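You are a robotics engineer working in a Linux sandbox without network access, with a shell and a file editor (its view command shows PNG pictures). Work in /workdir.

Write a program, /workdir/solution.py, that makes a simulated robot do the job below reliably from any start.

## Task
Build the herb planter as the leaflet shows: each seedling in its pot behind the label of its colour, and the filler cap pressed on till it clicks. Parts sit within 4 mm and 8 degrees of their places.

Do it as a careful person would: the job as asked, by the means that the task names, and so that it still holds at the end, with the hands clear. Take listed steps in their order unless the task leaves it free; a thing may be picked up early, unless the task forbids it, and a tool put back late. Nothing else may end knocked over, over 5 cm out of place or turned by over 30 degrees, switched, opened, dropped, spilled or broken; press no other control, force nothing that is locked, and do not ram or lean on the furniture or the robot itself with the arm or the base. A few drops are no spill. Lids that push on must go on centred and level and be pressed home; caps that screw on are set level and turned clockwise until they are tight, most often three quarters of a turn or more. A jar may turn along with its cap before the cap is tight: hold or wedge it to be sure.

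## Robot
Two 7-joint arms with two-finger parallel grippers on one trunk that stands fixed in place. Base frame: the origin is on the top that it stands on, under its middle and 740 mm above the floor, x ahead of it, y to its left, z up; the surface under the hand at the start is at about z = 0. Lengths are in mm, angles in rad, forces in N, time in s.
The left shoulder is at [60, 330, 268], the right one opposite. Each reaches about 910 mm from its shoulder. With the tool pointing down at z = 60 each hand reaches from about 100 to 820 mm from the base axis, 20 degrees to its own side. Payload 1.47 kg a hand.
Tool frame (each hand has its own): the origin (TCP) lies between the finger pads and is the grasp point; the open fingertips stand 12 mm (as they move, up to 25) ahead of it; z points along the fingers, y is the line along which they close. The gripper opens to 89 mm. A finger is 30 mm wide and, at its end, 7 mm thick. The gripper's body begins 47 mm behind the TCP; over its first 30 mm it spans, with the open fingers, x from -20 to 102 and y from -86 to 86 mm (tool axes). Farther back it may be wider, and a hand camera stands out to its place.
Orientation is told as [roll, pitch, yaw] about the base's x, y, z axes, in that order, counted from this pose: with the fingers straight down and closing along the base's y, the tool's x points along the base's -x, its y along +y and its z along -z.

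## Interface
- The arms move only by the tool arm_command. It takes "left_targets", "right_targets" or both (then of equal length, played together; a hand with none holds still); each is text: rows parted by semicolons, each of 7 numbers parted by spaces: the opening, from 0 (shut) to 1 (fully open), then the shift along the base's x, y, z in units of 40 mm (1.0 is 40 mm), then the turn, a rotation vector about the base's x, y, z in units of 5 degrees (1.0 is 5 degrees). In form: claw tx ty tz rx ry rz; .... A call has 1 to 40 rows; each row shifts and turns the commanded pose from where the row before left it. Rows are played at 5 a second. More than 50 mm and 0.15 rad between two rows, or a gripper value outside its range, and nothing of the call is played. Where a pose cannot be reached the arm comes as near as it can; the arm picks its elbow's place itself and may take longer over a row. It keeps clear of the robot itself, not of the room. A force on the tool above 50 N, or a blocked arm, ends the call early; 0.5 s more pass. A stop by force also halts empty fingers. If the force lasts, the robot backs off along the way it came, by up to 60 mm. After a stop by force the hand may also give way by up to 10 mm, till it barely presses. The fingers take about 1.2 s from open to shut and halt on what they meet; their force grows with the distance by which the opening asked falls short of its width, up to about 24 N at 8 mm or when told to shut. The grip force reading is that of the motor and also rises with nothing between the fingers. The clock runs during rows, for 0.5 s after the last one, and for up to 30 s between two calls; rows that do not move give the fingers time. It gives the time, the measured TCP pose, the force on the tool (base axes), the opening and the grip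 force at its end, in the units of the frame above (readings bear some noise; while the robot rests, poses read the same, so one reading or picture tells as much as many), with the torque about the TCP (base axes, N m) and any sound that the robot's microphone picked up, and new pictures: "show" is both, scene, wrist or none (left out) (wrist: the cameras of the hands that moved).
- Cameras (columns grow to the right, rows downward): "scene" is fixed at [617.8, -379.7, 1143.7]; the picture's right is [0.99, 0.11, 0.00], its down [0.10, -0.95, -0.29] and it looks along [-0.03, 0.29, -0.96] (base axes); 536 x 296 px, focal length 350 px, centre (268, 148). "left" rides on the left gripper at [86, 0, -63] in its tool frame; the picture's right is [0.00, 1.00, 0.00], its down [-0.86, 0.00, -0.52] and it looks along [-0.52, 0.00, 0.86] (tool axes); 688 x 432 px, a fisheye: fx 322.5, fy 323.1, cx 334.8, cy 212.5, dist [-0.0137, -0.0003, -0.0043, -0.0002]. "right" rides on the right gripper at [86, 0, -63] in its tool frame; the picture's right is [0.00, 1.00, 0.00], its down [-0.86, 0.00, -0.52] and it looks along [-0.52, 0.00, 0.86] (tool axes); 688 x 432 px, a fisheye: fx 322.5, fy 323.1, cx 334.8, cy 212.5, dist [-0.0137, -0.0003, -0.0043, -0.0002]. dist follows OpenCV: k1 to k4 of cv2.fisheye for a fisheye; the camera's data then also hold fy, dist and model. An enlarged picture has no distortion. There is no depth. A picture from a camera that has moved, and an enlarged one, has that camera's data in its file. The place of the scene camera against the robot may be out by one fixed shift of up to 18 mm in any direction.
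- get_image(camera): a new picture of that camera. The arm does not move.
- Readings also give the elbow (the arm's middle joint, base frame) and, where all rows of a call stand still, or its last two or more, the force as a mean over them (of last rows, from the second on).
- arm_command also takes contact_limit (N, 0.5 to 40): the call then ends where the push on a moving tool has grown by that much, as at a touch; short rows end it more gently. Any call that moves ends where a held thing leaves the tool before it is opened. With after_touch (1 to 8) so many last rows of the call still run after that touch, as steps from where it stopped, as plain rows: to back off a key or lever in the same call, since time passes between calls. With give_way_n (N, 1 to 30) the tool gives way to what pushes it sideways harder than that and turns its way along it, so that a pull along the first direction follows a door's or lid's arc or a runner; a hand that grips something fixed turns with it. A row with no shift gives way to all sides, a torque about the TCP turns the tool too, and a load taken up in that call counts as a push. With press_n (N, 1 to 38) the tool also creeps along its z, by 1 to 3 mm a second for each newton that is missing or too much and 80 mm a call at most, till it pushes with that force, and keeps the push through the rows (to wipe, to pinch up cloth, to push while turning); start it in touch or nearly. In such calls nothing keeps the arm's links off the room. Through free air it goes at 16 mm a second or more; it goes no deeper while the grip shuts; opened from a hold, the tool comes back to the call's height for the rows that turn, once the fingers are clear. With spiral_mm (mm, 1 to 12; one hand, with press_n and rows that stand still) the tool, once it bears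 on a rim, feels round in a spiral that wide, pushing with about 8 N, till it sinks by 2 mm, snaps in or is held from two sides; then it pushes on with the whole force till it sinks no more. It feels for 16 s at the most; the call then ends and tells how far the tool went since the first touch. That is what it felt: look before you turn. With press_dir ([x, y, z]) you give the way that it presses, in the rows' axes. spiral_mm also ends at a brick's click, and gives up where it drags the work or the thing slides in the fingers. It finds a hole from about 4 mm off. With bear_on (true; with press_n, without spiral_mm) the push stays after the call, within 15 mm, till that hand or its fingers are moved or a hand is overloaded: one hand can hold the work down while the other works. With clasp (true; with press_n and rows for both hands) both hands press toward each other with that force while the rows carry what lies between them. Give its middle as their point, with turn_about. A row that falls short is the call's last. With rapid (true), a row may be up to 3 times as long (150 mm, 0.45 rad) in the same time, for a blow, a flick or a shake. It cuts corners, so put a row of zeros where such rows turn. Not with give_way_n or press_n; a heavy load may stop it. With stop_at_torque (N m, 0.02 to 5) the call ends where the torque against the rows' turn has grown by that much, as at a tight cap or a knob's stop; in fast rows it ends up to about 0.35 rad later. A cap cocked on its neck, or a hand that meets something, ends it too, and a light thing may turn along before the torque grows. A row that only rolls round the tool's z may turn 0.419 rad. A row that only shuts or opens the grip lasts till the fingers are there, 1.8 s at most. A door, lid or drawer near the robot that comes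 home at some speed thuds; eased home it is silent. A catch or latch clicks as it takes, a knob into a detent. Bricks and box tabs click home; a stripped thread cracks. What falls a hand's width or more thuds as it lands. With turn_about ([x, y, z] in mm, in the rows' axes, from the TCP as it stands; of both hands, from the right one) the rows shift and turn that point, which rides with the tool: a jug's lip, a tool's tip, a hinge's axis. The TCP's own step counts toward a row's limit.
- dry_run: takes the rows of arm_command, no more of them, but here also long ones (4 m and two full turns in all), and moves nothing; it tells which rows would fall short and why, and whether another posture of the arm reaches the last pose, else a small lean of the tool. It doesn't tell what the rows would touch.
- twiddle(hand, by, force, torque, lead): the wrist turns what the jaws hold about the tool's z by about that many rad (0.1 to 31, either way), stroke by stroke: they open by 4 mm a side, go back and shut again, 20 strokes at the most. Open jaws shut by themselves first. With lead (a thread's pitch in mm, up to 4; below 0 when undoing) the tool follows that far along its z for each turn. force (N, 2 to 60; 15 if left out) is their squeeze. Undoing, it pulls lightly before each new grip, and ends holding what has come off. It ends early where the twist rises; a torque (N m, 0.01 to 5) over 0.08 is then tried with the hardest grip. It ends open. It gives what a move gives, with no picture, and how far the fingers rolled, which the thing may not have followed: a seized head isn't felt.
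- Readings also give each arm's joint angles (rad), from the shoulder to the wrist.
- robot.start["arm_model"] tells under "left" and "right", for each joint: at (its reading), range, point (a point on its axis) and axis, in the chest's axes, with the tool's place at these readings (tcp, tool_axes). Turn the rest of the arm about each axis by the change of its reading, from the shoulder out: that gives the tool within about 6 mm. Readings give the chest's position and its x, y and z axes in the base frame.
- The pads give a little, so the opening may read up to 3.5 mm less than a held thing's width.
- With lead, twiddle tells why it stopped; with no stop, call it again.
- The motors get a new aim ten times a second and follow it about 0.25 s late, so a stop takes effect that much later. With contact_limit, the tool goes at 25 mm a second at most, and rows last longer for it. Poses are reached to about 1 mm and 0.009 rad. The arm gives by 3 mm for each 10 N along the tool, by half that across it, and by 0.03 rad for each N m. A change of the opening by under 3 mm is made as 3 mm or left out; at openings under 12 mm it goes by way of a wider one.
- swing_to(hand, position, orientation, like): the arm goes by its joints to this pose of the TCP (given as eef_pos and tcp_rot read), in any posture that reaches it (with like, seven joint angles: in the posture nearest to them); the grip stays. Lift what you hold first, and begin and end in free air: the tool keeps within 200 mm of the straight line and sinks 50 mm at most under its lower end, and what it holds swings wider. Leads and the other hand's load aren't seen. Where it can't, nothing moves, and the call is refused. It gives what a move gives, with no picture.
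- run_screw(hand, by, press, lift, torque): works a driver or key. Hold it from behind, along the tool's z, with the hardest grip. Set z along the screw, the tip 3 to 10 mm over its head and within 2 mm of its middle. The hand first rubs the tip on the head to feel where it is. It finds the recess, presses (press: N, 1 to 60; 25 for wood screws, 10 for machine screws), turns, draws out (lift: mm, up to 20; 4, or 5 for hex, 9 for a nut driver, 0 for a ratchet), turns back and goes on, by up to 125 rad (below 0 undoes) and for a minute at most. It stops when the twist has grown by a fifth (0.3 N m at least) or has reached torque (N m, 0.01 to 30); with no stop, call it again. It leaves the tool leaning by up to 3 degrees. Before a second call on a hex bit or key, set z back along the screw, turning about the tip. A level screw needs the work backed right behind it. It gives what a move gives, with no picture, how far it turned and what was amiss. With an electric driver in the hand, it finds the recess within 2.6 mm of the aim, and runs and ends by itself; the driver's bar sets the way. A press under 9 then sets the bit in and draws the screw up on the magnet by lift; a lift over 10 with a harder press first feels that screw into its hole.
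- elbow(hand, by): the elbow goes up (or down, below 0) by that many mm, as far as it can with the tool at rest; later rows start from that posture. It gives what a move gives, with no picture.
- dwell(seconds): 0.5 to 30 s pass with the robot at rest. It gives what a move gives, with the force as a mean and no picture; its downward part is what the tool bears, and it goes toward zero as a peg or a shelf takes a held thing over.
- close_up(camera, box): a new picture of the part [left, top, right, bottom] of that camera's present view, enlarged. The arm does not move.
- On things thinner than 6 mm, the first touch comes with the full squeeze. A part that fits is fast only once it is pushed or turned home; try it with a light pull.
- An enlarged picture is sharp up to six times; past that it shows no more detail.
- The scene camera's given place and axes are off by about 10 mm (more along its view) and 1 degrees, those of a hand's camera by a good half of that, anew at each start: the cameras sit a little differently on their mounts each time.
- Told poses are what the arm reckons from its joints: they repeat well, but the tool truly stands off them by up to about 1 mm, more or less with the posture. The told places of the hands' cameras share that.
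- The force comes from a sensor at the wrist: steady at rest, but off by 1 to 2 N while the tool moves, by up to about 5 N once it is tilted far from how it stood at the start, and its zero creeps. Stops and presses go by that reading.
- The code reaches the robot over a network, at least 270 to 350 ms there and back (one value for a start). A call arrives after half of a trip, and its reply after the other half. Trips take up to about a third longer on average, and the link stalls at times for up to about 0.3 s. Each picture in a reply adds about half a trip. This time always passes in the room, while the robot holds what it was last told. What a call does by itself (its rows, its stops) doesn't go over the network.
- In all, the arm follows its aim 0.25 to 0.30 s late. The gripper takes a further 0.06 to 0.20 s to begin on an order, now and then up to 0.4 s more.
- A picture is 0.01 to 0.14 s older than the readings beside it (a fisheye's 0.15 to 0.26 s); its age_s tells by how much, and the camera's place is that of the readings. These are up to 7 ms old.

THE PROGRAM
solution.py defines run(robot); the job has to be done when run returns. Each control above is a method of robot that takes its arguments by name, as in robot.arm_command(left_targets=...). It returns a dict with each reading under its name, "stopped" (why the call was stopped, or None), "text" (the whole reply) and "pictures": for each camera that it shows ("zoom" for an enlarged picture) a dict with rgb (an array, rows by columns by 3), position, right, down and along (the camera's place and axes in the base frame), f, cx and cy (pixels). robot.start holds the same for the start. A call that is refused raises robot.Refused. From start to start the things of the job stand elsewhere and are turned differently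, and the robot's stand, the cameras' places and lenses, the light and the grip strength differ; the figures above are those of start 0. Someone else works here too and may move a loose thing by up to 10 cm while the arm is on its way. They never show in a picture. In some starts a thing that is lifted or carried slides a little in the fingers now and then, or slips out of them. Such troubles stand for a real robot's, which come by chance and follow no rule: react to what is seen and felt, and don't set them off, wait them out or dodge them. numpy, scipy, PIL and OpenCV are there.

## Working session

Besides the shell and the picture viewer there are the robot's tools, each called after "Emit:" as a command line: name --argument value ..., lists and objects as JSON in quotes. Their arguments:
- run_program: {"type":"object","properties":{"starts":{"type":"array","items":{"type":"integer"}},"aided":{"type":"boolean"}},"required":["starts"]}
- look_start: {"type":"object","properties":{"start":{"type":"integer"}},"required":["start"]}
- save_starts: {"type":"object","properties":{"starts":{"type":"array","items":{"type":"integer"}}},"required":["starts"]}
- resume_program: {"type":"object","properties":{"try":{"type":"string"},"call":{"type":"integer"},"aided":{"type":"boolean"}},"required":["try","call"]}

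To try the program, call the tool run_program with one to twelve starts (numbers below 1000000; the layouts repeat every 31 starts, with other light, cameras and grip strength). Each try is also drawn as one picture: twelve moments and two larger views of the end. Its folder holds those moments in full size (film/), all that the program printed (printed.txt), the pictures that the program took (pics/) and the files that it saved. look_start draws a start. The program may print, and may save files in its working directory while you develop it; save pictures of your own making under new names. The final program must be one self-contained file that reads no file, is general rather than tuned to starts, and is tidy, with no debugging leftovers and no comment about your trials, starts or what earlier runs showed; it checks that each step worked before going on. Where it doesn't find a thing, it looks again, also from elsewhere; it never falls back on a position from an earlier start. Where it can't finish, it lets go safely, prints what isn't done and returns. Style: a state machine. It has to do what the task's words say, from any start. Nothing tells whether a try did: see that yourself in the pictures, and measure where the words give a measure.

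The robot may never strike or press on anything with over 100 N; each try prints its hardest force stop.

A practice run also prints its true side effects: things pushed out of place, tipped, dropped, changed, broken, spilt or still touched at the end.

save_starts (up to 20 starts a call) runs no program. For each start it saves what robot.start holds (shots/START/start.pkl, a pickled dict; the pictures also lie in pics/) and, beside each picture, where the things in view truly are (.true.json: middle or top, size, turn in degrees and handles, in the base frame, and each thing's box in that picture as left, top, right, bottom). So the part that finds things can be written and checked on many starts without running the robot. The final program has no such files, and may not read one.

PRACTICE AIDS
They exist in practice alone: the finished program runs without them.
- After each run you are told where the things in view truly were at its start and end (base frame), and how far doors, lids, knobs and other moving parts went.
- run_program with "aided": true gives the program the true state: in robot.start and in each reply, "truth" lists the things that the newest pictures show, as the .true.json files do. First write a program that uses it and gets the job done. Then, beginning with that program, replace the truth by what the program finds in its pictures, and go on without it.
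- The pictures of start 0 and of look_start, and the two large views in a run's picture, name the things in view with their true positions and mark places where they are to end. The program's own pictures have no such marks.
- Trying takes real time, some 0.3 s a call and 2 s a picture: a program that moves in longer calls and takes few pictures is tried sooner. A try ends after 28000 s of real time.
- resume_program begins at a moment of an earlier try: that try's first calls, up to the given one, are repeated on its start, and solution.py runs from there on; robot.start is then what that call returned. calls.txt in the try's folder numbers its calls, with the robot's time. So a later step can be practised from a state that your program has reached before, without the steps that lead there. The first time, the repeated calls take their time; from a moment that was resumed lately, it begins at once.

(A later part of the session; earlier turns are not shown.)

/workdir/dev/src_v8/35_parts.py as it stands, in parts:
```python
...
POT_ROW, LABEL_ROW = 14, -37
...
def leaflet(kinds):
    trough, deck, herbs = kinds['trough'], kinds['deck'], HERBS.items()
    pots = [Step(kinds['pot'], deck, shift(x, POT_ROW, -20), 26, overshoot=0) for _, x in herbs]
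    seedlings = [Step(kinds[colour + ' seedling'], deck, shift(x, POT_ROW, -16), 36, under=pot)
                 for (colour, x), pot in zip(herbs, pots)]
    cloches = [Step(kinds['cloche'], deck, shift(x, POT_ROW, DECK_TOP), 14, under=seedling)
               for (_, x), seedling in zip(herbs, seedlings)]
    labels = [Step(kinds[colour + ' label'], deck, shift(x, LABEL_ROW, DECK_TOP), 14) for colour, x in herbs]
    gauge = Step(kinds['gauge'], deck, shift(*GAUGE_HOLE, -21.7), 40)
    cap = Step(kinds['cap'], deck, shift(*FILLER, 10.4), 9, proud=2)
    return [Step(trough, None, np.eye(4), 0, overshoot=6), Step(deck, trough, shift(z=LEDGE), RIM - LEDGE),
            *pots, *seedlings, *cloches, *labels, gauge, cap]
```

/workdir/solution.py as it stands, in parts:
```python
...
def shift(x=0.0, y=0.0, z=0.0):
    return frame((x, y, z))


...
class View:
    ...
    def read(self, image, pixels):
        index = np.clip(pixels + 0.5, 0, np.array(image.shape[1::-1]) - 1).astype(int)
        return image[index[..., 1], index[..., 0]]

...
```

```bash
cd /workdir/dev; cat src/70_job.py | sed -n 1,420p
```

```text
# ---------------------------------------------------------------------------------------------------- the job

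SURVEY = [((430, -270, 0), 350, 180, -20), ((640, -40, 0), 340, 110, -8), ((660, -20, 0), 330, 215, -22),
          ((430, -60, 0), 430, 270, -31), ((170, 100, 0), 340, 215, -5), ((170, -130, 0), 340, 180, -5)]
SIDES = ((180, 0), (100, -5), (260, -5), (140, -28), (220, -28), (60, 15), (300, 15), (20, 0))  # yaws and leans
PADS = shift(z=12)  # the middle of the grip, in the tool frame
SLIDES = [(0, (2, 0.3, 4, 0.2, 0.2, 0.2)), (0, (2, 0.3, 3, 0.3, 4, 0.3)),  # swivels, with spreads in the tool's axes
          *((swivel, (4, 1, 5, 1, 10, 1)) for swivel in (0, 30, -30, 60, -60, 90, -90))]
STANDING = (2, 2, 0.7, 0.25, 0.25, 0.7)  # the spread of the planter's pose
DITHER = ((0, 0), (0, -1.3), (-1.3, 0), (0, 1.3), (1.3, 0), (-1.8, -1.8), (-1.8, 1.8), (1.8, 1.8), (1.8, -1.8),
          (0, 2.7), (0, -2.7), (-3, 0), (3, 0))  # along and across the planter
PRESS_FORCES = (10, 18, 26, 33, 38, 38)
SEAT_CHECKS = {  # the spread of the measure, and how far a part may be off and askew
    'trough': ((3, 3, 1, 0.3, 0.3, 1), 12, 3),
    'deck': ((2, 2, 1.5, 1, 1, 1), 2.8, 1.3),
    'cap': ((2.5, 2.5, 2, 1.5, 1.5, 2), 3.5, 6.5),
    None: ((2.5, 2.5, 1, 1.5, 1.5, 2), 3.0, 6.5),
}
SHOVE, NUDGE = 42, 55  # how far the planter and a loose part are pushed to make room
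MAT_PLAY = (70, 50)    # how far the planter may stand off the mat's middle
MOST_TRIES = 16        # of taking a part
MOST_ROUNDS = 4        # of bringing it to its place in one grip
MOST_PRESSINGS = 3     # of the cap, which is looked at anew in between


class Stuck(Exception):
    """The job can't go on."""


class Job:
    """The state machine. Each state is a method that gives the next one."""

    def __init__(self, robot):
        self.robot = robot
        self.arm, self.idle_arm = Arm(robot, 'right'), Arm(robot, 'left')
        self.room = Room(self.arm, self.idle_arm)
        self.kinds, self.seated_deck = catalogue(), seated_deck_shape()
        self.steps = leaflet(self.kinds)
        self.views = []
        self.mat = None             # where the planter is built
        self.spots = []             # flat places from which a part has been taken
        self.elusive = []           # kinds of which a whole search has left a part unfound
        self.step = self.part = self.plan = None
        self.seating = False        # whether the plan leads to the part's seat, or only to a better place for it
        self.in_hand = None         # the held part's pose in the tool frame
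        self.shown = None           # that pose as the camera sees it
        self.seen = False           # whether the latest picture has borne that out
        self.sighted = False        # whether the planter has just been measured from farther off
        self.doubtful = []          # steps whose parts seem to have left their seats
        self.attempts = self.pressings = 0
        self.clicked = False

    def run(self):
        state = self.prepare
        while state:
            note('>', state.__name__)
            try:
                state = state()
            except (Stuck, self.robot.Refused) as reason:
                print(f'Cannot go on: {reason}')
                state = None if state in (self.let_go, self.leave) else self.let_go
        self.report()

    # ------------------------------------------------------------------------------------------------ moving

    @property
    def load(self):
        return None if self.in_hand is None else carried(self.in_hand, self.part.kind.shape.bulk(1500))

    def planner(self):
        return Planner(self.arm, self.room, None if self.in_hand is None else self.part)

    def travel(self, goal):
        """Moves the hand over the things on the table and lets it down with care; tells whether it got there."""
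        *way, over, _ = self.planner().route(self.arm.pose, goal, self.arm.asked, self.load)
        stopped = self.arm.follow([*way, over, over])
        if not stopped and distance(over, goal) > 1:
            stopped = self.arm.play(self.arm.rows([self.arm.pose, goal, goal], 5), contact_limit=10)
        note('travel', goal[:3, 3], 'top', max(p[2, 3] for p in way), 'off', distance(self.arm.pose, goal), stopped) if stopped or distance(self.arm.pose, goal) > 2.5 else 0
        return not stopped and distance(self.arm.pose, goal) < 6

    def descend(self, depth, limit, step):
        """Goes straight down by rows of that step till something is touched; gives how far it still had to go."""
        end = shift(z=-depth) @ self.arm.pose
        self.arm.follow([end], step, contact_limit=limit)
        note('descend', round(depth, 1), 'left', round(self.arm.pose[2, 3] - end[2, 3], 1), 'F', self.arm.force, (self.arm.reading['stopped'] or '')[:70], self.arm.reading.get('heard'))
        return self.arm.pose[2, 3] - end[2, 3]

    def rise(self, height):
        self.arm.follow([shift(z=height) @ self.arm.pose] * 2, 15)

    def go_home(self):
        """Brings the arm into its usual posture, high over the table."""
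        self.rise(max(0, SAFE_LEVEL - self.arm.pose[2, 3]))
        self.arm.swing_to(tool_pose(self.arm.shoulder * (1, 1, 0) + (340, 100, 320), 195))
        self.arm.set_opening(FULL_OPENING)

    # ------------------------------------------------------------------------------------------------ looking

    def look(self):
        view = View(self.arm, self.arm.picture(), self.load)
        self.views, self.arm.pose = self.views[-11:] + [view], view.tool
        return view

    def look_from(self, target, reach, yaw, lean):
        """A picture of the target from that side, or None if the hand can't get there."""
        pose, planner = aimed_at(target, reach, yaw, lean), self.planner()
        moving = hand_points(FULL_OPENING) if self.load is None else np.vstack([hand_points(self.arm.asked), self.load])
        if self.arm.strain(pose) > 3 or planner.wide.gaps(carried(pose, moving)).min() < CLEARANCE:
            return None
        if not self.arm.can_follow(planner.route(self.arm.pose, pose, self.arm.asked, self.load)):
            return None
        self.travel(pose)
        return self.look()

    def look_around(self, target, reach):
        """Pictures of the target from several sides, each taken only when it is asked for."""
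        return filter(None, (self.look_from(target, reach, *side) for side in SIDES))

    def lacking(self):
        """Whether a part has to be looked for."""
        wanted = [kind for kind in self.kinds.values() if kind not in self.elusive]
        return not self.room.loose(self.step.kind) or any(map(self.room.missing, wanted))

    def planter(self):
        """The part that carries the others: the deck once that is in, before that the trough, at first nothing."""
        return self.steps[1].part or self.steps[0].part

    def follow_planter(self, view):
        """Measures the planter anew, as standing level on the mat; tells whether the view shows it there."""
        part, visible = self.planter(), self.room.sight(without=self.planter())
        shape, height = (self.seated_deck, LEDGE) if part.kind.name == 'deck' else (part.kind.shape, 0)
        pose = levelled(part.pose, height)
        match = fit(shape, pose, STANDING, [view], visible)
        if match.edges < 0.55:
            moved = fit(shape, pose, (12, 12, 0.3, 0.1, 0.1, 7), [view], in_the_open).pose
            match = max(match, fit(shape, moved, STANDING, [view], visible), key=lambda m: m.edges)
        note('planter', pr(match.pose), 'E%.2f C%.2f' % (match.edges, match.colours))
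        if match.edges > 0.4:
            self.room.move(part, match.pose)
        return match.edges > 0.4

    def track_planter(self, view):
        """Follows the planter, and looks for its trough if it has been moved; tells whether it is found."""
        if self.follow_planter(view):
            return True
        trough, parts = self.steps[0].part, self.room.parts
        self.room.parts = [part for part in parts if not part.placed]
        found, self.room.parts = self.room.sightings(trough.kind, [view], 1), parts
        for other in found:
            before = trough.pose
            self.room.move(trough, levelled(trough.kind.nearest_turn(other.pose, before), 0))
            if self.follow_planter(view):
                return True
            self.room.move(trough, before)
        return False

    def measure_in_hand(self, view):
        """Follows the part if it has slid in the fingers; tells whether it is there at all."""
        grip, shape, expected = self.plan.grip, self.part.kind.shape, view.tool @ self.shown
        felt = abs(self.arm.width - grip.width + 1) < 4 and self.arm.squeeze > (0.45 if grip.shut else 10)
        note('feel', self.arm.width, self.arm.squeeze, 'SLIPPED' * self.arm.slipped)
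        if self.arm.slipped or not (felt or grip.shut):
            return False
        still = best = Match(expected, *agreement(outlines_of(shape, expected, [view], beside_fingers), expected))
        note('still', 'E%.2f C%.2f' % (best.edges, best.colours))
        unswivelled = still.edges
        for swivel, spread in SLIDES:
            if still.edges < 0.44 and best.edges < 0.6:
                guess = view.tool @ PADS @ spin(y=swivel) @ inv(PADS) @ self.shown
                match = fit(shape, guess, spread, [view], beside_fingers, view.tool[:3, :3])
                near = distance(match.pose @ inv(self.shown) @ PADS, view.tool @ PADS) < 11
                to_beat = max(best.edges, unswivelled if swivel else 0) + 0.15
                best = match if near and match.good and match.edges > max(0.42, to_beat) else best
                unswivelled = max(unswivelled, 0 if swivel else match.edges)
        slide = inv(view.tool) @ best.pose @ inv(self.shown)
        note('in hand', 'best E%.2f C%.2f' % (best.edges, best.colours), pr(inv(self.shown) @ slide @ self.shown), truth_in_hand(self, view), 'SLID' * (best.pose is not expected))
        self.in_hand, self.shown, self.seen = slide @ self.in_hand, slide @ self.shown, best.score > 0.22
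        return felt or best.good or best.edges > 0.42

    def held_well(self):
        """Whether the camera shows how the part hangs in the fingers, and the hand can bring it to its goal so."""
        hold, width = inv(self.in_hand), self.plan.grip.width
        if norm(turn_between(self.plan.hold, hold)) < 12:
            return self.seen
        return self.seen and self.planner().stance(self.goal() @ hold, hand_points(width, width + 10), 9) < np.inf

    # ------------------------------------------------------------------------------------------------ places

    def seat(self, step):
        """Where the part of this step belongs. Seedling and cloche go where their pot truly stands."""
        seat = self.room.of_kind(step.carrier)[0].pose @ step.seat
        for pot in self.room.of_kind(self.kinds['pot']):
            offset = pot.middle[:2] - seat[:2, 3]
            if pot.placed and step.kind is not pot.kind and norm(offset) < 3:
                seat = shift(*np.clip(offset, -0.8, 0.8)) @ seat
        return seat

    def uncovered(self):
        """The steps, but for the cap's, whose parts sit in the deck with nothing over them."""
        covered = [step.under for step in self.steps if step.part]
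        return [step for step in self.steps[2:-1] if step.part and step not in covered]

    def site(self):
        """The place nearest the mat's middle where the trough has room."""
        heights = self.room.heights(without=self.part).grown(15)
        foot = self.kinds['trough'].shape.bulk(4000)
        for place in sorted(product(range(-70, 71, 10), range(-40, 41, 10)), key=norm):
            if heights.gaps(carried(self.mat @ shift(*place), foot)).min() >= 0:
                return self.mat @ shift(*place)
        raise Stuck('there is no room for the trough on the mat')

    @property
    def fitting(self):
        """Whether the part is on its way into the planter."""
        return self.seating and self.step.carrier is not None

    def goal(self):
        """The plan's goal, kept up with the latest measure of the planter."""
        return self.part.kind.nearest_turn(self.seat(self.step), self.plan.goal) if self.fitting else self.plan.goal

    # ------------------------------------------------------------------------------------------------ getting ready

    def prepare(self):
        """Parks the left arm with its shoulder turned aside, which leaves most room beside its column."""
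        self.idle_arm.swing_to(tool_pose(self.idle_arm.shoulder * (1, 1, 0) + (370, 80, 400), 192), swivel=85)
        self.go_home()
        return self.survey

    def survey(self):
        """Pictures of the whole table; they give the deck, the mat and the leaflet's stand."""
        for sight in SURVEY:
            self.look_from(*sight)
        more = self.look_around(SURVEY[3][0], 420)
        while not self.find_landmarks():
            if next(more, None) is None:
                raise Stuck('the deck or the mat is not to be seen')
        self.room.find_stand(self.views, self.mat)
        return self.calibrate

    def find_landmarks(self):
        self.room.search(self.kinds['deck'], self.views)
        for deck in self.room.of_kind(self.kinds['deck']):
            self.balance_white(deck)
            self.mat = self.room.find_mat(self.views)
        return self.mat is not None

    def balance_white(self, deck):
        """Takes the camera's colour cast from the white deck."""
        points = carried(deck.pose, deck.kind.shape.skin['white'])
        pixels = [view.read(view.rgb, view.project(points[in_the_open(view, points)])) for view in self.views]
        self.arm.white_balance = white_balance(np.vstack(pixels))
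        for view in self.views:
            view.forget()

    def calibrate(self):
        """Views the deck from all round, to learn how the camera sits on its mount."""
        deck, shape = self.room.of_kind(self.kinds['deck'])[0], self.kinds['deck'].shape
        close = list(islice(chain(self.look_around(deck.middle, 225), self.look_around(deck.middle, 330)), 5))
        visible = self.room.sight(without=deck)
        matches = {view: fit(shape, deck.pose, (7, 7, 7, 1, 1, 2), [view], visible) for view in self.views}
        seen = {view: match.pose for view, match in matches.items()
                if match.edges > 0.45 and Outline(view, shape, match.pose, visible).share > 0.45}
        note('calibration views', np.array([m.edges for m in matches.values()]), len(seen))
        enough = sum(view in seen for view in close) >= 4
        match = calibrate(self.arm, shape, seen, visible) if enough else Match(deck.pose)
        if match.edges < 0.45:
            self.attempts += 1
            if self.attempts > 2:
                raise Stuck('the camera cannot be calibrated on the deck')
            self.room.parts, self.views, self.mat, self.arm.mount_error = [], [], None, np.eye(4)
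            return self.survey
        deck.pose = match.pose
        self.balance_white(deck)
        note('calibrated', pr(match.pose), round(match.edges, 2), 'mount', pr(self.arm.mount_error), self.arm.white_balance, 'mat', pr(self.mat))
        return self.map_parts

    def map_parts(self):
        """Finds all parts, the board that they lie on, and the holders that the labels and the gauge stand in."""
        for kind in self.kinds.values():
            self.room.search(kind, self.views)
        self.room.find_board(self.views, self.mat, self.room.of_kind(self.kinds['deck'])[0].pose)
        for part in self.room.parts:
            if part.kind.name.endswith(('label', 'gauge')) and tilt_of(part.pose) < 12:
                self.room.mark(part.pose[:2, 3], 9, BOARD_TOP + 16)
        return self.choose

    # ------------------------------------------------------------------------------------------------ taking a part

    def choose(self):
        """Picks the leaflet's next step, a part for it and a way to move it. A part astray on the deck goes first."""
        step = self.step = next((step for step in self.steps if step.part is None), None)
        if step and self.lacking():
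            return self.search
        if self.doubtful:
            return self.check_again
        if step is None and not self.clicked:
            return self.press
        if any(not other.inspected for other in self.uncovered() if step is None or step.under is other):
            return self.inspect
        if step is None:
            return self.leave
        step.tries += 1
        if step.tries > MOST_TRIES:
            raise Stuck(f'the {step.kind.name} will not go into its place')
        options = []
        for self.part in self.room.loose(step.kind):
            planner = Planner(self.arm, self.room, self.part)
            seat = self.seat(step) if step.carrier else self.site()
            plans = planner.plans([seat], np.clip(step.depth - 4, 0, 9))
            rank = not self.room.over_deck(self.part.middle), plans[0].cost if plans else np.inf
            options.append((rank, planner, seat, plans))
        options.sort(key=lambda option: option[0])
        for _, planner, seat, plans in options:
            direct = planner.first_feasible(plans, step.failed)
            self.part, self.seating = planner.part, direct is not None
            self.plan = direct or planner.detour(self.spots, seat, step.failed)
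            if self.plan:
                note('plan' if direct else 'detour', self.part.kind.name, self.part.middle.round(), 'cost %.1f' % self.plan.cost, 'w', self.plan.grip.width, 'take', pr(self.part.pose @ self.plan.hold @ HAND_DOWN), 'leave', pr(self.plan.goal @ self.plan.hold @ HAND_DOWN), len(plans))
                return self.approach
        self.part = options[0][1].part
        return self.look_closer

    def search(self):
        """Looks from many sides for the parts that the map lacks, beginning where parts were last seen."""
        room, self.arm.asked = self.room, FULL_OPENING
        targets = [part.middle * (1, 1, 0) for part in reversed(room.lost) if room.missing(part.kind)][:3]
        for reach, count in ((300, 3), (380, 4)):
            for target in targets + [np.array(sight[0]) for sight in SURVEY]:
                views = list(islice(self.look_around(target, reach), count))
                for view in views:
                    room.refresh(view)
                for kind in self.kinds.values() if views else ():
                    room.search(kind, views, target)
                if not self.lacking():
                    return self.choose
            room.phantoms.clear()
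        if not room.loose(self.step.kind):
            raise Stuck(f'no {self.step.kind.name} is to be seen')
        self.elusive = list(filter(room.missing, self.kinds.values()))
        return self.choose

    def look_closer(self):
        """The part can't be taken as it lies. Before room is made for it, it is made sure of from near by."""
        self.arm.asked = FULL_OPENING
        views = list(islice(self.look_around(self.part.middle, 220), 2)) if self.steps[1].part else []
        match = self.room.locate(self.part, views) if views else Match(self.part.pose)
        note('closer', pr(match.pose), 'E%.2f C%.2f' % (match.edges, match.colours), truth_of(self.part))
        if not match.good:
            return self.start_afresh
        self.part.pose, self.part.score = match.pose, 1.0
        return self.make_room

    def make_room(self):
        """If the part lies against the planter, that is pushed away from it on the mat."""
        trough = self.steps[0].part
        walls = [trough.pose @ spin(z=90 * side) @ shift(trough.kind.shape.size[side % 2] / 2) for side in range(4)]
        gaps = [carried(inv(wall), self.part.middle)[0, 0] for wall in walls]
        gap, wall = max(gaps), walls[np.argmax(gaps)]
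        way = -wall[:3, 0]
        on_mat = [length for length in range(22, SHOVE + 1, 5)
                  if (abs(carried(inv(self.mat), trough.middle + length * way)[0, :2]) < MAT_PLAY).all()]
        stroke = Planner(self.arm, self.room, trough).shove(wall, on_mat[-1]) if on_mat and -10 < gap < 70 else None
        note('shove', gap, way, on_mat[-1:], stroke and pr(stroke[0] @ HAND_DOWN))
        if stroke is None:
            return self.push_clear
        self.arm.set_opening(0)
        if self.travel(stroke[0]):
            self.arm.follow(stroke[1:], 4, contact_limit=32)
            pushed = max(0, distance(self.arm.pose, stroke[0]) - 11)
            note('pushed', pushed, self.arm.force, self.arm.reading['stopped'])
            self.room.move(trough, shift(*pushed * way) @ trough.pose)
            self.arm.follow([shift(*-8 * way) @ self.arm.pose], 5)
        self.rise(LOOK_HEIGHT)
        self.arm.asked = FULL_OPENING
        self.room.strike_off(self.part)
        if not any(map(self.track_planter, self.look_around(trough.middle, 330))):
            raise Stuck('the planter is not to be seen')
        return self.choose

    def push_clear(self):
        """A part that lies too near other things to be taken is pushed into the open."""
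        stroke = Planner(self.arm, self.room, self.part).nudge(NUDGE)
        note('nudge', self.part.middle, stroke and (pr(stroke[0] @ HAND_DOWN), (stroke[1] - stroke[0])[:2, 3]))
        if stroke is None:
            return self.start_afresh
        self.arm.set_opening(0)
        if self.travel(stroke[0]):
            self.arm.follow(stroke[1:], 3, contact_limit=4)
            note('nudged', self.arm.pose[:3, 3] - stroke[1][:3, 3], self.arm.force, self.arm.reading['stopped'])
            self.part.pose = shift(*(self.arm.pose - stroke[0])[:2, 3]) @ self.part.pose
        self.rise(LOOK_HEIGHT)
        self.room.strike_off(self.part)
        return self.choose

    def start_afresh(self):
        """No grip was found: the arm takes its usual posture, and the parts are looked for anew."""
        self.go_home()
        self.step.failed, self.step.tries = (), self.step.tries + 1
        for part in self.room.loose(self.step.kind):
            self.room.strike_off(part)
        return self.choose

    def approach(self):
        """Looks at the part from above its grip and again from just over it, since it may have been moved."""
        part, plan, views = self.part, self.plan, []
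        self.arm.asked = plan.grip.wide
        for close in (False, True):
            take = part.pose @ plan.hold
            top = carried(part.pose, part.kind.shape.bulk(3000))[:, 2].max()
            over = top + CLEARANCE - carried(take, hand_points(plan.grip.wide))[:, 2].min()
            if close:
                self.arm.follow([shift(z=over) @ take] * 3, 20)
            elif not self.travel(shift(z=max(LOOK_HEIGHT, over + 50)) @ take):
                return self.back_off
            views.append(self.look())
            self.room.refresh(views[-1], but=part)
            match = self.room.locate(part, views[-1:])
```

```bash
cd /workdir/dev; cat src/70_job.py | sed -n 420,900p
```

```text
            match = self.room.locate(part, views[-1:])
            note('look', pr(match.pose), 'E%.2f C%.2f' % (match.edges, match.colours), truth_of(part))
            if not match.good or distance(match.pose, part.pose) > 9:
                self.room.strike_off(part)
                self.room.search(part.kind, views[-1:])
                return self.choose
            part.pose = match.pose
        part.pose = self.room.locate(part, views).pose
        note('both', pr(part.pose))
        return self.grasp

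    def back_off(self):
        """The grip has come to nothing. By turns: another grip is tried, a new search is made, or room."""
        self.step.failed += (self.part.pose @ self.plan.hold,)
        self.rise(50)
        if len(self.step.failed) % 3 == 2:
            self.room.strike_off(self.part)
        return self.choose if len(self.step.failed) % 3 else self.look_closer

    def grasp(self):
        part, grip, planner = self.part, self.plan.grip, Planner(self.arm, self.room, self.part)
        take = part.pose @ self.plan.hold
        rise = planner.rise(take, hand_points(grip.width, grip.wide))
        if rise > grip.slack + 1.5:
            return self.choose
        take = shift(z=rise) @ take
        self.arm.follow([shift(z=self.arm.pose[2, 3] - take[2, 3]) @ take] * 2)
        short = self.descend(self.arm.pose[2, 3] - take[2, 3], 6, 5)
        if short > max(2.5, grip.slack - rise):
            return self.back_off
        if short > 1:
            self.rise(1)
        self.arm.set_opening(max(grip.shut, grip.width - 9) if grip.width > 24 else grip.shut)
        note('shut', self.arm.width, self.arm.squeeze, 'F', self.arm.force, 'off', self.arm.pose[:3, 3] - take[:3, 3])
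        if abs(self.arm.width - grip.width + 1) > 4:
            self.arm.set_opening(max(grip.wide, self.arm.width + 6))
            return self.back_off
        part.score, self.arm.slipped, self.arm.asked = 1.0, False, grip.shut
        self.arm.sounds.clear()
        view = self.look()
        slack = (inv(view.tool) @ take)[:3, 3] * (1, 0, 1)
        self.in_hand = shift(*slack) @ inv(take) @ part.pose
        squashed = np.diag([1, grip.shut / grip.width or 1, 1, 1]) @ self.in_hand
        match = fit(part.kind.shape, view.tool @ squashed, (0.6, 0.5, 0.5, 0.4, 0.4, 0.4), [view], beside_fingers,
                    view.tool[:3, :3])
        self.shown = inv(view.tool) @ match.pose
        note('held', pr(inv(squashed) @ self.shown), 'E%.2f C%.2f' % (match.edges, match.colours), truth_in_hand(self, view))
        if tilt_of(part.pose) < 1 and part.lowest < BOARD_TOP + 3 and part.kind.name.endswith(('pot', 'seedling')):
            self.spots.append(frame(part.pose[:3, 3]))
        return self.lift

    def lift(self):
        load = carried(self.arm.pose, self.load)
        self.rise(max(20, CARRY_LEVEL - load[:, 2].min(), CLEARANCE - self.planner().tight.gaps(load).min()))
        view = self.look()
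        if not self.measure_in_hand(view):
            return self.recover
        self.room.refresh(view, but=self.part)
        self.attempts, self.sighted = 0, False
        return self.carry

    def recover(self):
        """The part has left the fingers. Unless it may have dropped into its seat, it is looked for anew."""
        print(f'The {self.part.kind.name} has slipped from the fingers.')
        self.part.pose, self.in_hand = self.arm.pose @ self.in_hand, None
        if norm((self.part.pose - self.goal())[:2, 3]) < 8:
            return self.release
        self.room.strike_off(self.part)
        self.arm.set_opening(self.plan.grip.wide)
        return self.choose

    # ------------------------------------------------------------------------------------------------ placing it

    def carry(self):
        self.attempts += 1
        if self.attempts > MOST_ROUNDS or not self.held_well():
            return self.set_aside
        if self.seating and self.step.under:
            self.step.under.inspected = False  # a try that fails may knock it
        goal = self.goal()
        clear = CLEARANCE - self.planner().loose.gaps(carried(goal, self.part.kind.shape.bulk(1500))).min()
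        hover = min(max(clear, self.step.depth * self.seating + CLEARANCE), 62)
        if self.travel(shift(z=hover) @ goal @ inv(self.in_hand)):
            return self.align
        self.rise(30)
        return self.look_again if self.measure_in_hand(self.look()) else self.recover

    def look_again(self):
        """Something wasn't as the map has it: the place that the part goes to is viewed from farther off."""
        for view in self.look_around(self.goal()[:3, 3], 380):
            self.room.refresh(view, but=self.part)
            if not self.fitting or self.track_planter(view):
                self.sighted = True
                return self.carry
        raise Stuck('the planter is not to be seen')

    def align(self):
        """Measures the part and the planter in one picture and corrects, till the part hangs just over its seat."""
        height = self.step.depth * self.seating + 5
        for _ in range(4):
            view = self.look()
            if not self.measure_in_hand(view):
                return self.recover
            if not self.held_well():
                return self.set_aside
            if self.fitting and not self.track_planter(view) and not self.sighted:
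                return self.look_again
            held, wanted = view.tool @ self.in_hand, shift(z=height) @ self.goal()
            miss, askew = wanted[:3, 3] - held[:3, 3], norm(turn_between(held, wanted))
            note('miss', miss, 'askew %.1f' % askew)
            if norm(miss[:2]) > 20:
                return self.carry
            tool = wanted @ inv(self.in_hand) if askew > 0.7 else shift(*miss) @ view.tool
            self.arm.follow([shift(z=max(0, -miss[2])) @ tool, tool, tool], 10)
            if norm(miss) < 2 and askew < 1.5:
                break
        return self.insert

    def insert(self):
        """Lowers the part till it rests, or as far as the fingers have room. If it meets a rim, it tries beside."""
        grip, start, seated = self.plan.grip, self.arm.pose, self.goal() @ inv(self.in_hand)
        early = self.planner().rise(seated, hand_points(grip.width, grip.width + 10))
        lowest, limit = seated[2, 3] + (early or -self.step.overshoot), 7 if self.step.carrier else 12
        tips = self.part.kind.name == 'deck' and self.attempts == 1  # with one end on the rim, it goes half way in
        leeway = max((0.35 if tips else 0.6) * self.step.depth, early + 1.5)
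        for aside in DITHER:
            if any(aside):
                above = shift(*self.planter().pose[:3, :2] @ aside) @ start
                self.arm.follow([shift(z=start[2, 3] - self.arm.pose[2, 3]) @ self.arm.pose, above, above], 5)
            self.descend(self.arm.pose[2, 3] - lowest, limit, 2)
            short = self.arm.pose[2, 3] - seated[2, 3]
            note('insert', aside, 'early %.1f short %.1f' % (early, short))
            if self.arm.slipped or not self.fitting or short < leeway:
                return self.release
        self.rise(start[2, 3] - self.arm.pose[2, 3])
        self.sighted = False
        return self.carry

    def set_aside(self):
        """A part that can't be placed as it is held is set down in the open, to be taken anew."""
        print(f'The {self.part.kind.name} is set down for a new grip.')
        tool = self.planner().parking(self.spots, inv(self.in_hand), self.plan)
        note('park', pr(tool @ HAND_DOWN), pr(tool @ self.in_hand))
        self.plan, self.seating = replace(self.plan, goal=tool @ self.in_hand), False
        self.rise(40)
        if not self.travel(shift(z=40) @ tool) and self.arm.slipped:
            return self.recover
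        self.descend(self.arm.pose[2, 3] - tool[2, 3] + 3, 7, 2)
        return self.release

    def release(self):
        self.part.pose, self.in_hand, self.step.inspected = self.goal(), None, False
        self.arm.set_opening(min(self.plan.grip.wide, self.plan.grip.width + 20))
        self.rise(LOOK_HEIGHT - 15)
        return self.check

    def sits_right(self, part, place, views):
        """Measures a part that should be at this place; gives the match, and whether it is near enough."""
        spread, most_off, most_askew = SEAT_CHECKS.get(part.kind.name, SEAT_CHECKS[None])
        match = self.room.measure(part, views, spread, place)
        match = right_way_up(part.kind, match, views, self.room.sight(without=part))
        off = norm(Part(part.kind, match.pose).middle - Part(part.kind, place).middle)
        note('check', part.kind.name, pr(inv(place) @ match.pose), 'off %.1f E%.2f C%.2f' % (off, match.edges, match.colours), truth_of(part))
        return match, match.plain and off < most_off and norm(turn_between(match.pose, place)) < most_askew

    def check(self):
        """Sees that the part sits as it should, if need be from other sides; if it doesn't, it is taken again."""
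        part, views = self.part, []
        for view in islice(chain([self.look()], self.look_around(part.middle, 230)), 3):
            views.append(view)
            if self.fitting:
                self.track_planter(view)
            match, right = self.sits_right(part, shift(z=self.step.proud) @ self.goal(), views[-2:])
            if right or (match.good and not self.seating) or (self.step is self.steps[-1] and self.heard_click()):
                part.pose, part.placed = part.kind.nearest_turn(match.pose, self.mat), self.seating
                self.step.part = part if self.seating else None
                return self.choose
        print(f'The {part.kind.name} does not sit as it should.')
        self.room.strike_off(part)
        self.room.search(part.kind, views[::-1], part.middle)
        return self.choose

    # ------------------------------------------------------------------------------------------------ finishing

    def heard_click(self):
        return any('snap' in sound or 'click' in sound for sound in self.arm.sounds)

    def press(self):
        """Presses on the cap with shut fingers, harder by degrees, till it clicks."""
        cap = self.steps[-1].part
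        self.arm.set_opening(0)
        planner, top = Planner(self.arm, self.room, cap), carried(cap.pose, [(0, 0, cap.kind.shape.size[2])])[0]
        touch = min((tool_pose(top + (0, 0, fingertip(0)), yaw) for yaw in range(0, 360, 15)),
                    key=lambda pose: planner.stance(pose, hand_points(0)))
        if not self.travel(shift(z=8) @ touch):
            raise Stuck('the cap cannot be reached')
        self.descend(14, 3, 2)
        for force in PRESS_FORCES:
            if not self.heard_click():
                self.arm.push_down(force)
                note('press', force, self.arm.pose[:3, 3] - touch[:3, 3], self.arm.force, self.arm.sounds)
        self.rise(LOOK_HEIGHT)
        self.clicked, self.pressings = self.heard_click(), self.pressings + 1
        if not self.clicked and self.pressings == MOST_PRESSINGS:
            raise Stuck('the cap does not click')
        self.doubtful += [] if self.clicked else self.steps[-1:]
        for step in self.steps:
            step.inspected = False
        return self.choose

    def inspect(self):
        """A look from two sides at the parts in the deck, before they are covered and once all is done."""
        self.arm.set_opening(FULL_OPENING)
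        views = list(filter(None, (self.look_from(self.planter().middle, 270, yaw, -5) for yaw in (100, 260))))
        for view in views:
            self.track_planter(view)
        for step in self.uncovered():
            step.inspected, place = True, step.kind.nearest_turn(self.seat(step), step.part.pose)
            if not (views and self.sits_right(step.part, place, views)[1]):
                self.doubtful.append(step)
        return self.choose

    def check_again(self):
        """A part that seems to have left its seat is checked like one that has just been let go."""
        self.arm.set_opening(FULL_OPENING)
        self.step = self.doubtful.pop()
        self.part, self.step.part = self.step.part, None
        self.part.placed = False
        self.plan, self.seating = replace(self.plan, goal=self.part.pose), True
        return self.check

    def let_go(self):
        """Sets down whatever is still held."""
        if self.in_hand is not None:
            self.descend(max(0, carried(self.arm.pose, self.load)[:, 2].min()), 4, 3)
            self.arm.set_opening(self.plan.grip.wide)
            self.in_hand = None
        return self.leave

    def leave(self):
        self.rise(max(0, SAFE_LEVEL - self.arm.pose[2, 3]))
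        return None

    def report(self):
        undone = [step.kind.name for step in self.steps if step.part is None]
        if not self.clicked:
            undone.append("the cap's click")
        print('Not done: ' + ', '.join(undone) if undone else 'The herb planter is built.')


def run(robot):
    Job(robot).run()
```

```bash
cd /workdir/runs; ls | tail -22; ls 043_start75 | head; ls 043_start75/pics | awk -F_ '$1>=240 && $1<=275' | tr '\n' ' '; echo; sed -n '236,275p' 043_start75/calls.txt | cut -c1-260
```

```text
039_start60
039_start64
039_start65
039_start66
040_start55
041_start55
042_start60
043_start67
043_start68
043_start69
043_start70
043_start71
043_start72
043_start73
043_start74
043_start75
044_start71
045_start73
046_start71
047_start73
048_start73
049_start73
calls.txt
film
film.png
pics
printed.txt
solution.py
241_right.json 241_right.png 243_right.json 243_right.png 248_right.json 248_right.png 250_right.json 250_right.png 252_right.json 252_right.png 254_right.json 254_right.png 260_right.json 260_right.png 264_right.json 264_right.png 267_right.json 267_right.png 269_right.json 269_right.png 274_right.json 274_right.png 
236 434.1 s dry_run
237 438.4 s arm_command
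238 438.7 s get_image
239 447.2 s arm_command
240 447.6 s dry_run
241 450.1 s arm_command
242 450.4 s get_image
243 451.0 s dry_run
244 457.4 s arm_command
245 457.7 s get_image
246 459.9 s arm_command
247 460.2 s get_image
248 461.1 s dry_run
249 465.5 s arm_command
250 466.8 s arm_command
251 467.1 s get_image
252 468.0 s dry_run
253 472.3 s arm_command
254 472.6 s get_image
255 474.6 s dry_run
256 481.7 s arm_command
257 482.1 s get_image
258 484.3 s arm_command
259 484.6 s get_image
260 486.5 s arm_command
261 488.8 s arm_command
262 490.7 s arm_command
263 491.0 s get_image
264 493.4 s arm_command
265 493.7 s get_image
266 496.8 s arm_command
267 499.3 s arm_command
268 499.6 s get_image
269 502.1 s arm_command
270 502.4 s get_image
271 504.2 s arm_command
272 508.4 s arm_command
273 510.1 s arm_command
274 512.1 s arm_command
275 512.5 s get_image
```

```bash
cd /workdir/dev; cat src/20_arm.py
```

```text
# ---------------------------------------------------------------------------------------------------- the arms

FULL_OPENING = 89.0
WRIST_BEHIND_TCP = 270.0
HAND_DOWN = np.diag([-1.0, 1.0, -1.0, 1.0])
CAMERA_MOUNT = shift(86, 0, -63) @ spin(y=-31.14) @ spin(z=90)


def tool_pose(position, yaw, lean=0.0):
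    """The hand pointing down, turned by yaw; a positive lean lowers its camera."""
    return frame(position) @ spin(z=yaw) @ spin(y=-lean) @ HAND_DOWN


def aimed_at(target, reach, yaw, lean):
    """The pose of the hand from which its camera looks at the target from that far."""
    camera = tool_pose((0, 0, 0), yaw, lean) @ CAMERA_MOUNT
    return tool_pose(np.array(target) - reach * camera[:3, 2] - camera[:3, 3], yaw, lean)


def fingertip(opening):
    """How far the fingertips stand ahead of the TCP."""
    return np.interp(opening, (0, 15, 30, 45, 60, 89), (24.6, 25.3, 25.0, 23.5, 21.2, 12.4))


def finger_pieces(opening):
    """Pads, ribs and links of both fingers, as point sets in the tool frame."""
    tip, half = fingertip(opening), opening / 2
    one = [box_surface((-16, half, tip - 40), (16, half + 7, tip), 4),
           box_surface((-8, half + 7, tip - 40), (8, half + 12, tip - 8), 5),
           box_surface((-16, half, -50), (16, half + 26, tip - 40), 8),
           box_surface((-16, 0, -77), (16, half + 43, -42), 10)]
    return one + [piece * (1, -1, 1) for piece in one]


def hand_points(*openings):
    body = [box_surface((-20, -50, -105), (104, 50, -47), 12), box_surface((-48, -62, -200), (48, 62, -77), 16),
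            box_surface((-62, -62, -330), (62, 62, -200), 22)]
    return np.vstack(body + [piece for opening in openings for piece in finger_pieces(opening)])


class Arm:
    """One arm with its gripper and wrist camera."""

    def __init__(self, robot, side):
        self.robot, self.side, self.sounds = robot, side, []
        self.slipped = False  # whether a move has ended because the held thing left the fingers
        self.take_in(robot.start)
        chest = frame(robot.start['chest position'], np.array(robot.start['chest axes']).T)
        self.shoulder = carried(chest, robot.start['arm_model'][side]['point'])[1]
        self.asked = min(self.width, FULL_OPENING)
        self.mount_error, self.white_balance = np.eye(4), np.ones(3)

    def take_in(self, reading):
        axes = Rotation.from_euler('xyz', reading[self.side + '_tcp_rot']).as_matrix()
        self.reading, self.pose = reading, frame(reading[self.side + '_eef_pos'], axes) @ HAND_DOWN
        if reading.get('heard'):
            self.sounds.append(str(reading['heard']))

    @property
    def width(self):
        return self.reading[self.side + '_gripper_width']

    @property
    def squeeze(self):
        return self.reading[self.side + '_grip_force']

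    def posture(self, pose):
        """The wrist's distance and bearing from the shoulder, and the tool's twist (0 to 360) against that bearing."""
        wrist = pose[:3, 3] - WRIST_BEHIND_TCP * pose[:3, 2] - self.shoulder
        bearing = np.degrees(np.arctan2(wrist[1], wrist[0]))
        return norm(wrist), bearing, (yaw_of(pose @ HAND_DOWN) - bearing) % 360

    def strain(self, pose):
        """0 for a comfortable pose, growing toward the ends of the arm's reach and the wrist's roll."""
        reach, _, twist = self.posture(pose)
        if not (215 < reach < 712 and 14 < twist < 346):
            return np.inf
        return max(0, reach - 660) / 15 + max(0, 300 - reach) / 30 + (abs(twist - 180) / 150) ** 4

    def track(self, start, goal):
        """Poses on the straight way from start to goal, with the wrist rolling the way round that it can."""
        ends = []
        for pose in (start, goal):
            yaw = sum(self.posture(pose)[1:])
            ends.append(np.r_[pose[:3, 3], yaw, turn_between(HAND_DOWN, spin(z=-yaw) @ pose)])
        change = ends[1] - ends[0]
        count = int(max(norm(change[:3]) / 30, (abs(change[3]) + norm(change[4:])) / 7)) + 2
        return [frame(e[:3]) @ spin(z=e[3]) @ spin(*e[4:]) @ HAND_DOWN for e in np.linspace(*ends, count)]

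    def rows(self, poses, step=40.0, turn_step=8.0):
        """Rows of arm_command through these poses; a repeated pose gives a row that stands still."""
        rows = []
        for start, goal in zip(poses, poses[1:]):
            move, turn = goal[:3, 3] - start[:3, 3], turn_between(start, goal)
            count = int(max(norm(move) / step, norm(turn) / turn_step)) + 1
            row = np.r_[self.asked / FULL_OPENING, move / count / 40, turn / count / 5]
            rows += [' '.join(f'{value:.5f}' for value in row)] * count
        return rows

    def play(self, rows, **options):
        """Plays the rows; tells why they were stopped, or None."""
        for first in range(0, len(rows), 40):
            targets = {self.side + '_targets': '; '.join(rows[first:first + 40])}
            self.take_in(self.robot.arm_command(**targets, **options))
            if self.reading['stopped']:
                self.slipped |= 'left the tool' in self.reading['stopped']
                return self.reading['stopped']
        return None

    def follow(self, poses, step=40.0, **options):
        return self.play(self.rows([self.pose, *poses], step), **options)

    def set_opening(self, opening):
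        self.asked = float(np.clip(opening, 0, FULL_OPENING))
        self.follow([self.pose] * 2)

    def can_follow(self, poses):
        """Whether the arm can go through these poses from where it is."""
        poses = [self.pose, *poses]
        sparse = poses[::len(poses) // 36 + 1] + poses[-1:]
        try:
            reply = self.robot.dry_run(**{self.side + '_targets': '; '.join(self.rows(sparse, 1000, 170))})
        except self.robot.Refused:
            return False
        return 'every row is in reach' in reply['text']

    def swing_to(self, pose, swivel=0.0):
        """Goes by the joints to this pose, elbow up and wrist in the middle of its roll; swivel turns the shoulder."""
        _, bearing, twist = self.posture(pose)
        sign = 1 if self.side == 'right' else -1
        like = np.radians([sign * bearing + swivel, 0, -swivel, 100, 0, 80, sign * (180 - twist)])
        orientation = Rotation.from_matrix((pose @ HAND_DOWN)[:3, :3]).as_euler('xyz')
        self.take_in(self.robot.swing_to(hand=self.side, position=pose[:3, 3].tolist(),
                                         orientation=orientation.tolist(), like=like.tolist()))

    def push_down(self, force, **options):
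        self.follow([self.pose] * 5, press_n=force, press_dir=[0, 0, -1], **options)

    def picture(self):
        return self.robot.get_image(camera=self.side)['pictures'][self.side]
```

```bash
cd /workdir/dev; cat > /tmp/e.py <<'EOF'
from ed import *
import re
p='src/35_parts.py'
s=open(p).read()
a="shift(x, POT_ROW, -16), 36, under=pot)"
assert s.count(a)==1
s=s.replace(a,"shift(x, POT_ROW, -16), 36, under=pot, overshoot=0)")
open(p,'w').write(s)
EOF
PYTHONPATH=. python3 /tmp/e.py; ./mk.sh final; python3 lint.py ../solution.py; diff final_v8.py ../solution.py; cp ../solution.py final_v9.py; rm -rf src_v9; cp -r src src_v9; awk 'length>120' ../solution.py | wc -l; python3 -c "import ast;ast.parse(open('/workdir/solution.py').read())"
```

```text
unused global run
undefined set()
532c532
<     seedlings = [Step(kinds[colour + ' seedling'], deck, shift(x, POT_ROW, -16), 36, under=pot)
---
>     seedlings = [Step(kinds[colour + ' seedling'], deck, shift(x, POT_ROW, -16), 36, under=pot, overshoot=0)
0
```

Emit:
run_program --starts '[76,77,78,79,80,81,82,83,84,85,86,87]'

```text
start 76: the simulator could not run this start; take another

start 77: the simulator could not run this start; take another

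start 78: the simulator could not run this start; take another

start 79: the simulator could not run this start; take another

start 80: the simulator could not run this start; take another

start 81: the simulator could not run this start; take another

start 82: the simulator could not run this start; take another

start 83: the simulator could not run this start; take another

start 84: the simulator could not run this start; take another

start 85: the simulator could not run this start; take another

start 86: the simulator could not run this start; take another

start 87: the simulator could not run this start; take another
```

```bash
cd /workdir; df -h . /tmp | cat; free -g; nproc; ls runs | tail -15; du -sh runs; ps aux --sort=-%mem | head -5 | cut -c1-160
```

```text
Filesystem      Size  Used Avail Use% Mounted on
/dev/vda        252G   12G   70G  15% /
/dev/vda        252G   12G   70G  15% /
               total        used        free      shared  buff/cache   available
Mem:               3           0           3           0           0           3
Swap:              0           0           0
2
043_start67
043_start68
043_start69
043_start70
043_start71
043_start72
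043_start73
043_start74
043_start75
044_start71
045_start73
046_start71
047_start73
048_start73
049_start73
9.9G	runs
USER       PID %CPU %MEM    VSZ   RSS TTY      STAT START   TIME COMMAND
root         1  0.3  0.3  67452 14920 ?        S<Ll  2026   5:51 /process_api --firecracker-init --addr 0.0.0.0:2024 --max-ws-buffer-size 32768 --block-local-co
agent      480  0.0  0.1   7112  4212 ?        R    07:07   0:00 ps aux --sort=-%mem
agent      450  0.0  0.0   6284  3716 ?        Ss    2026   0:00 bash /dev/fd/3
```

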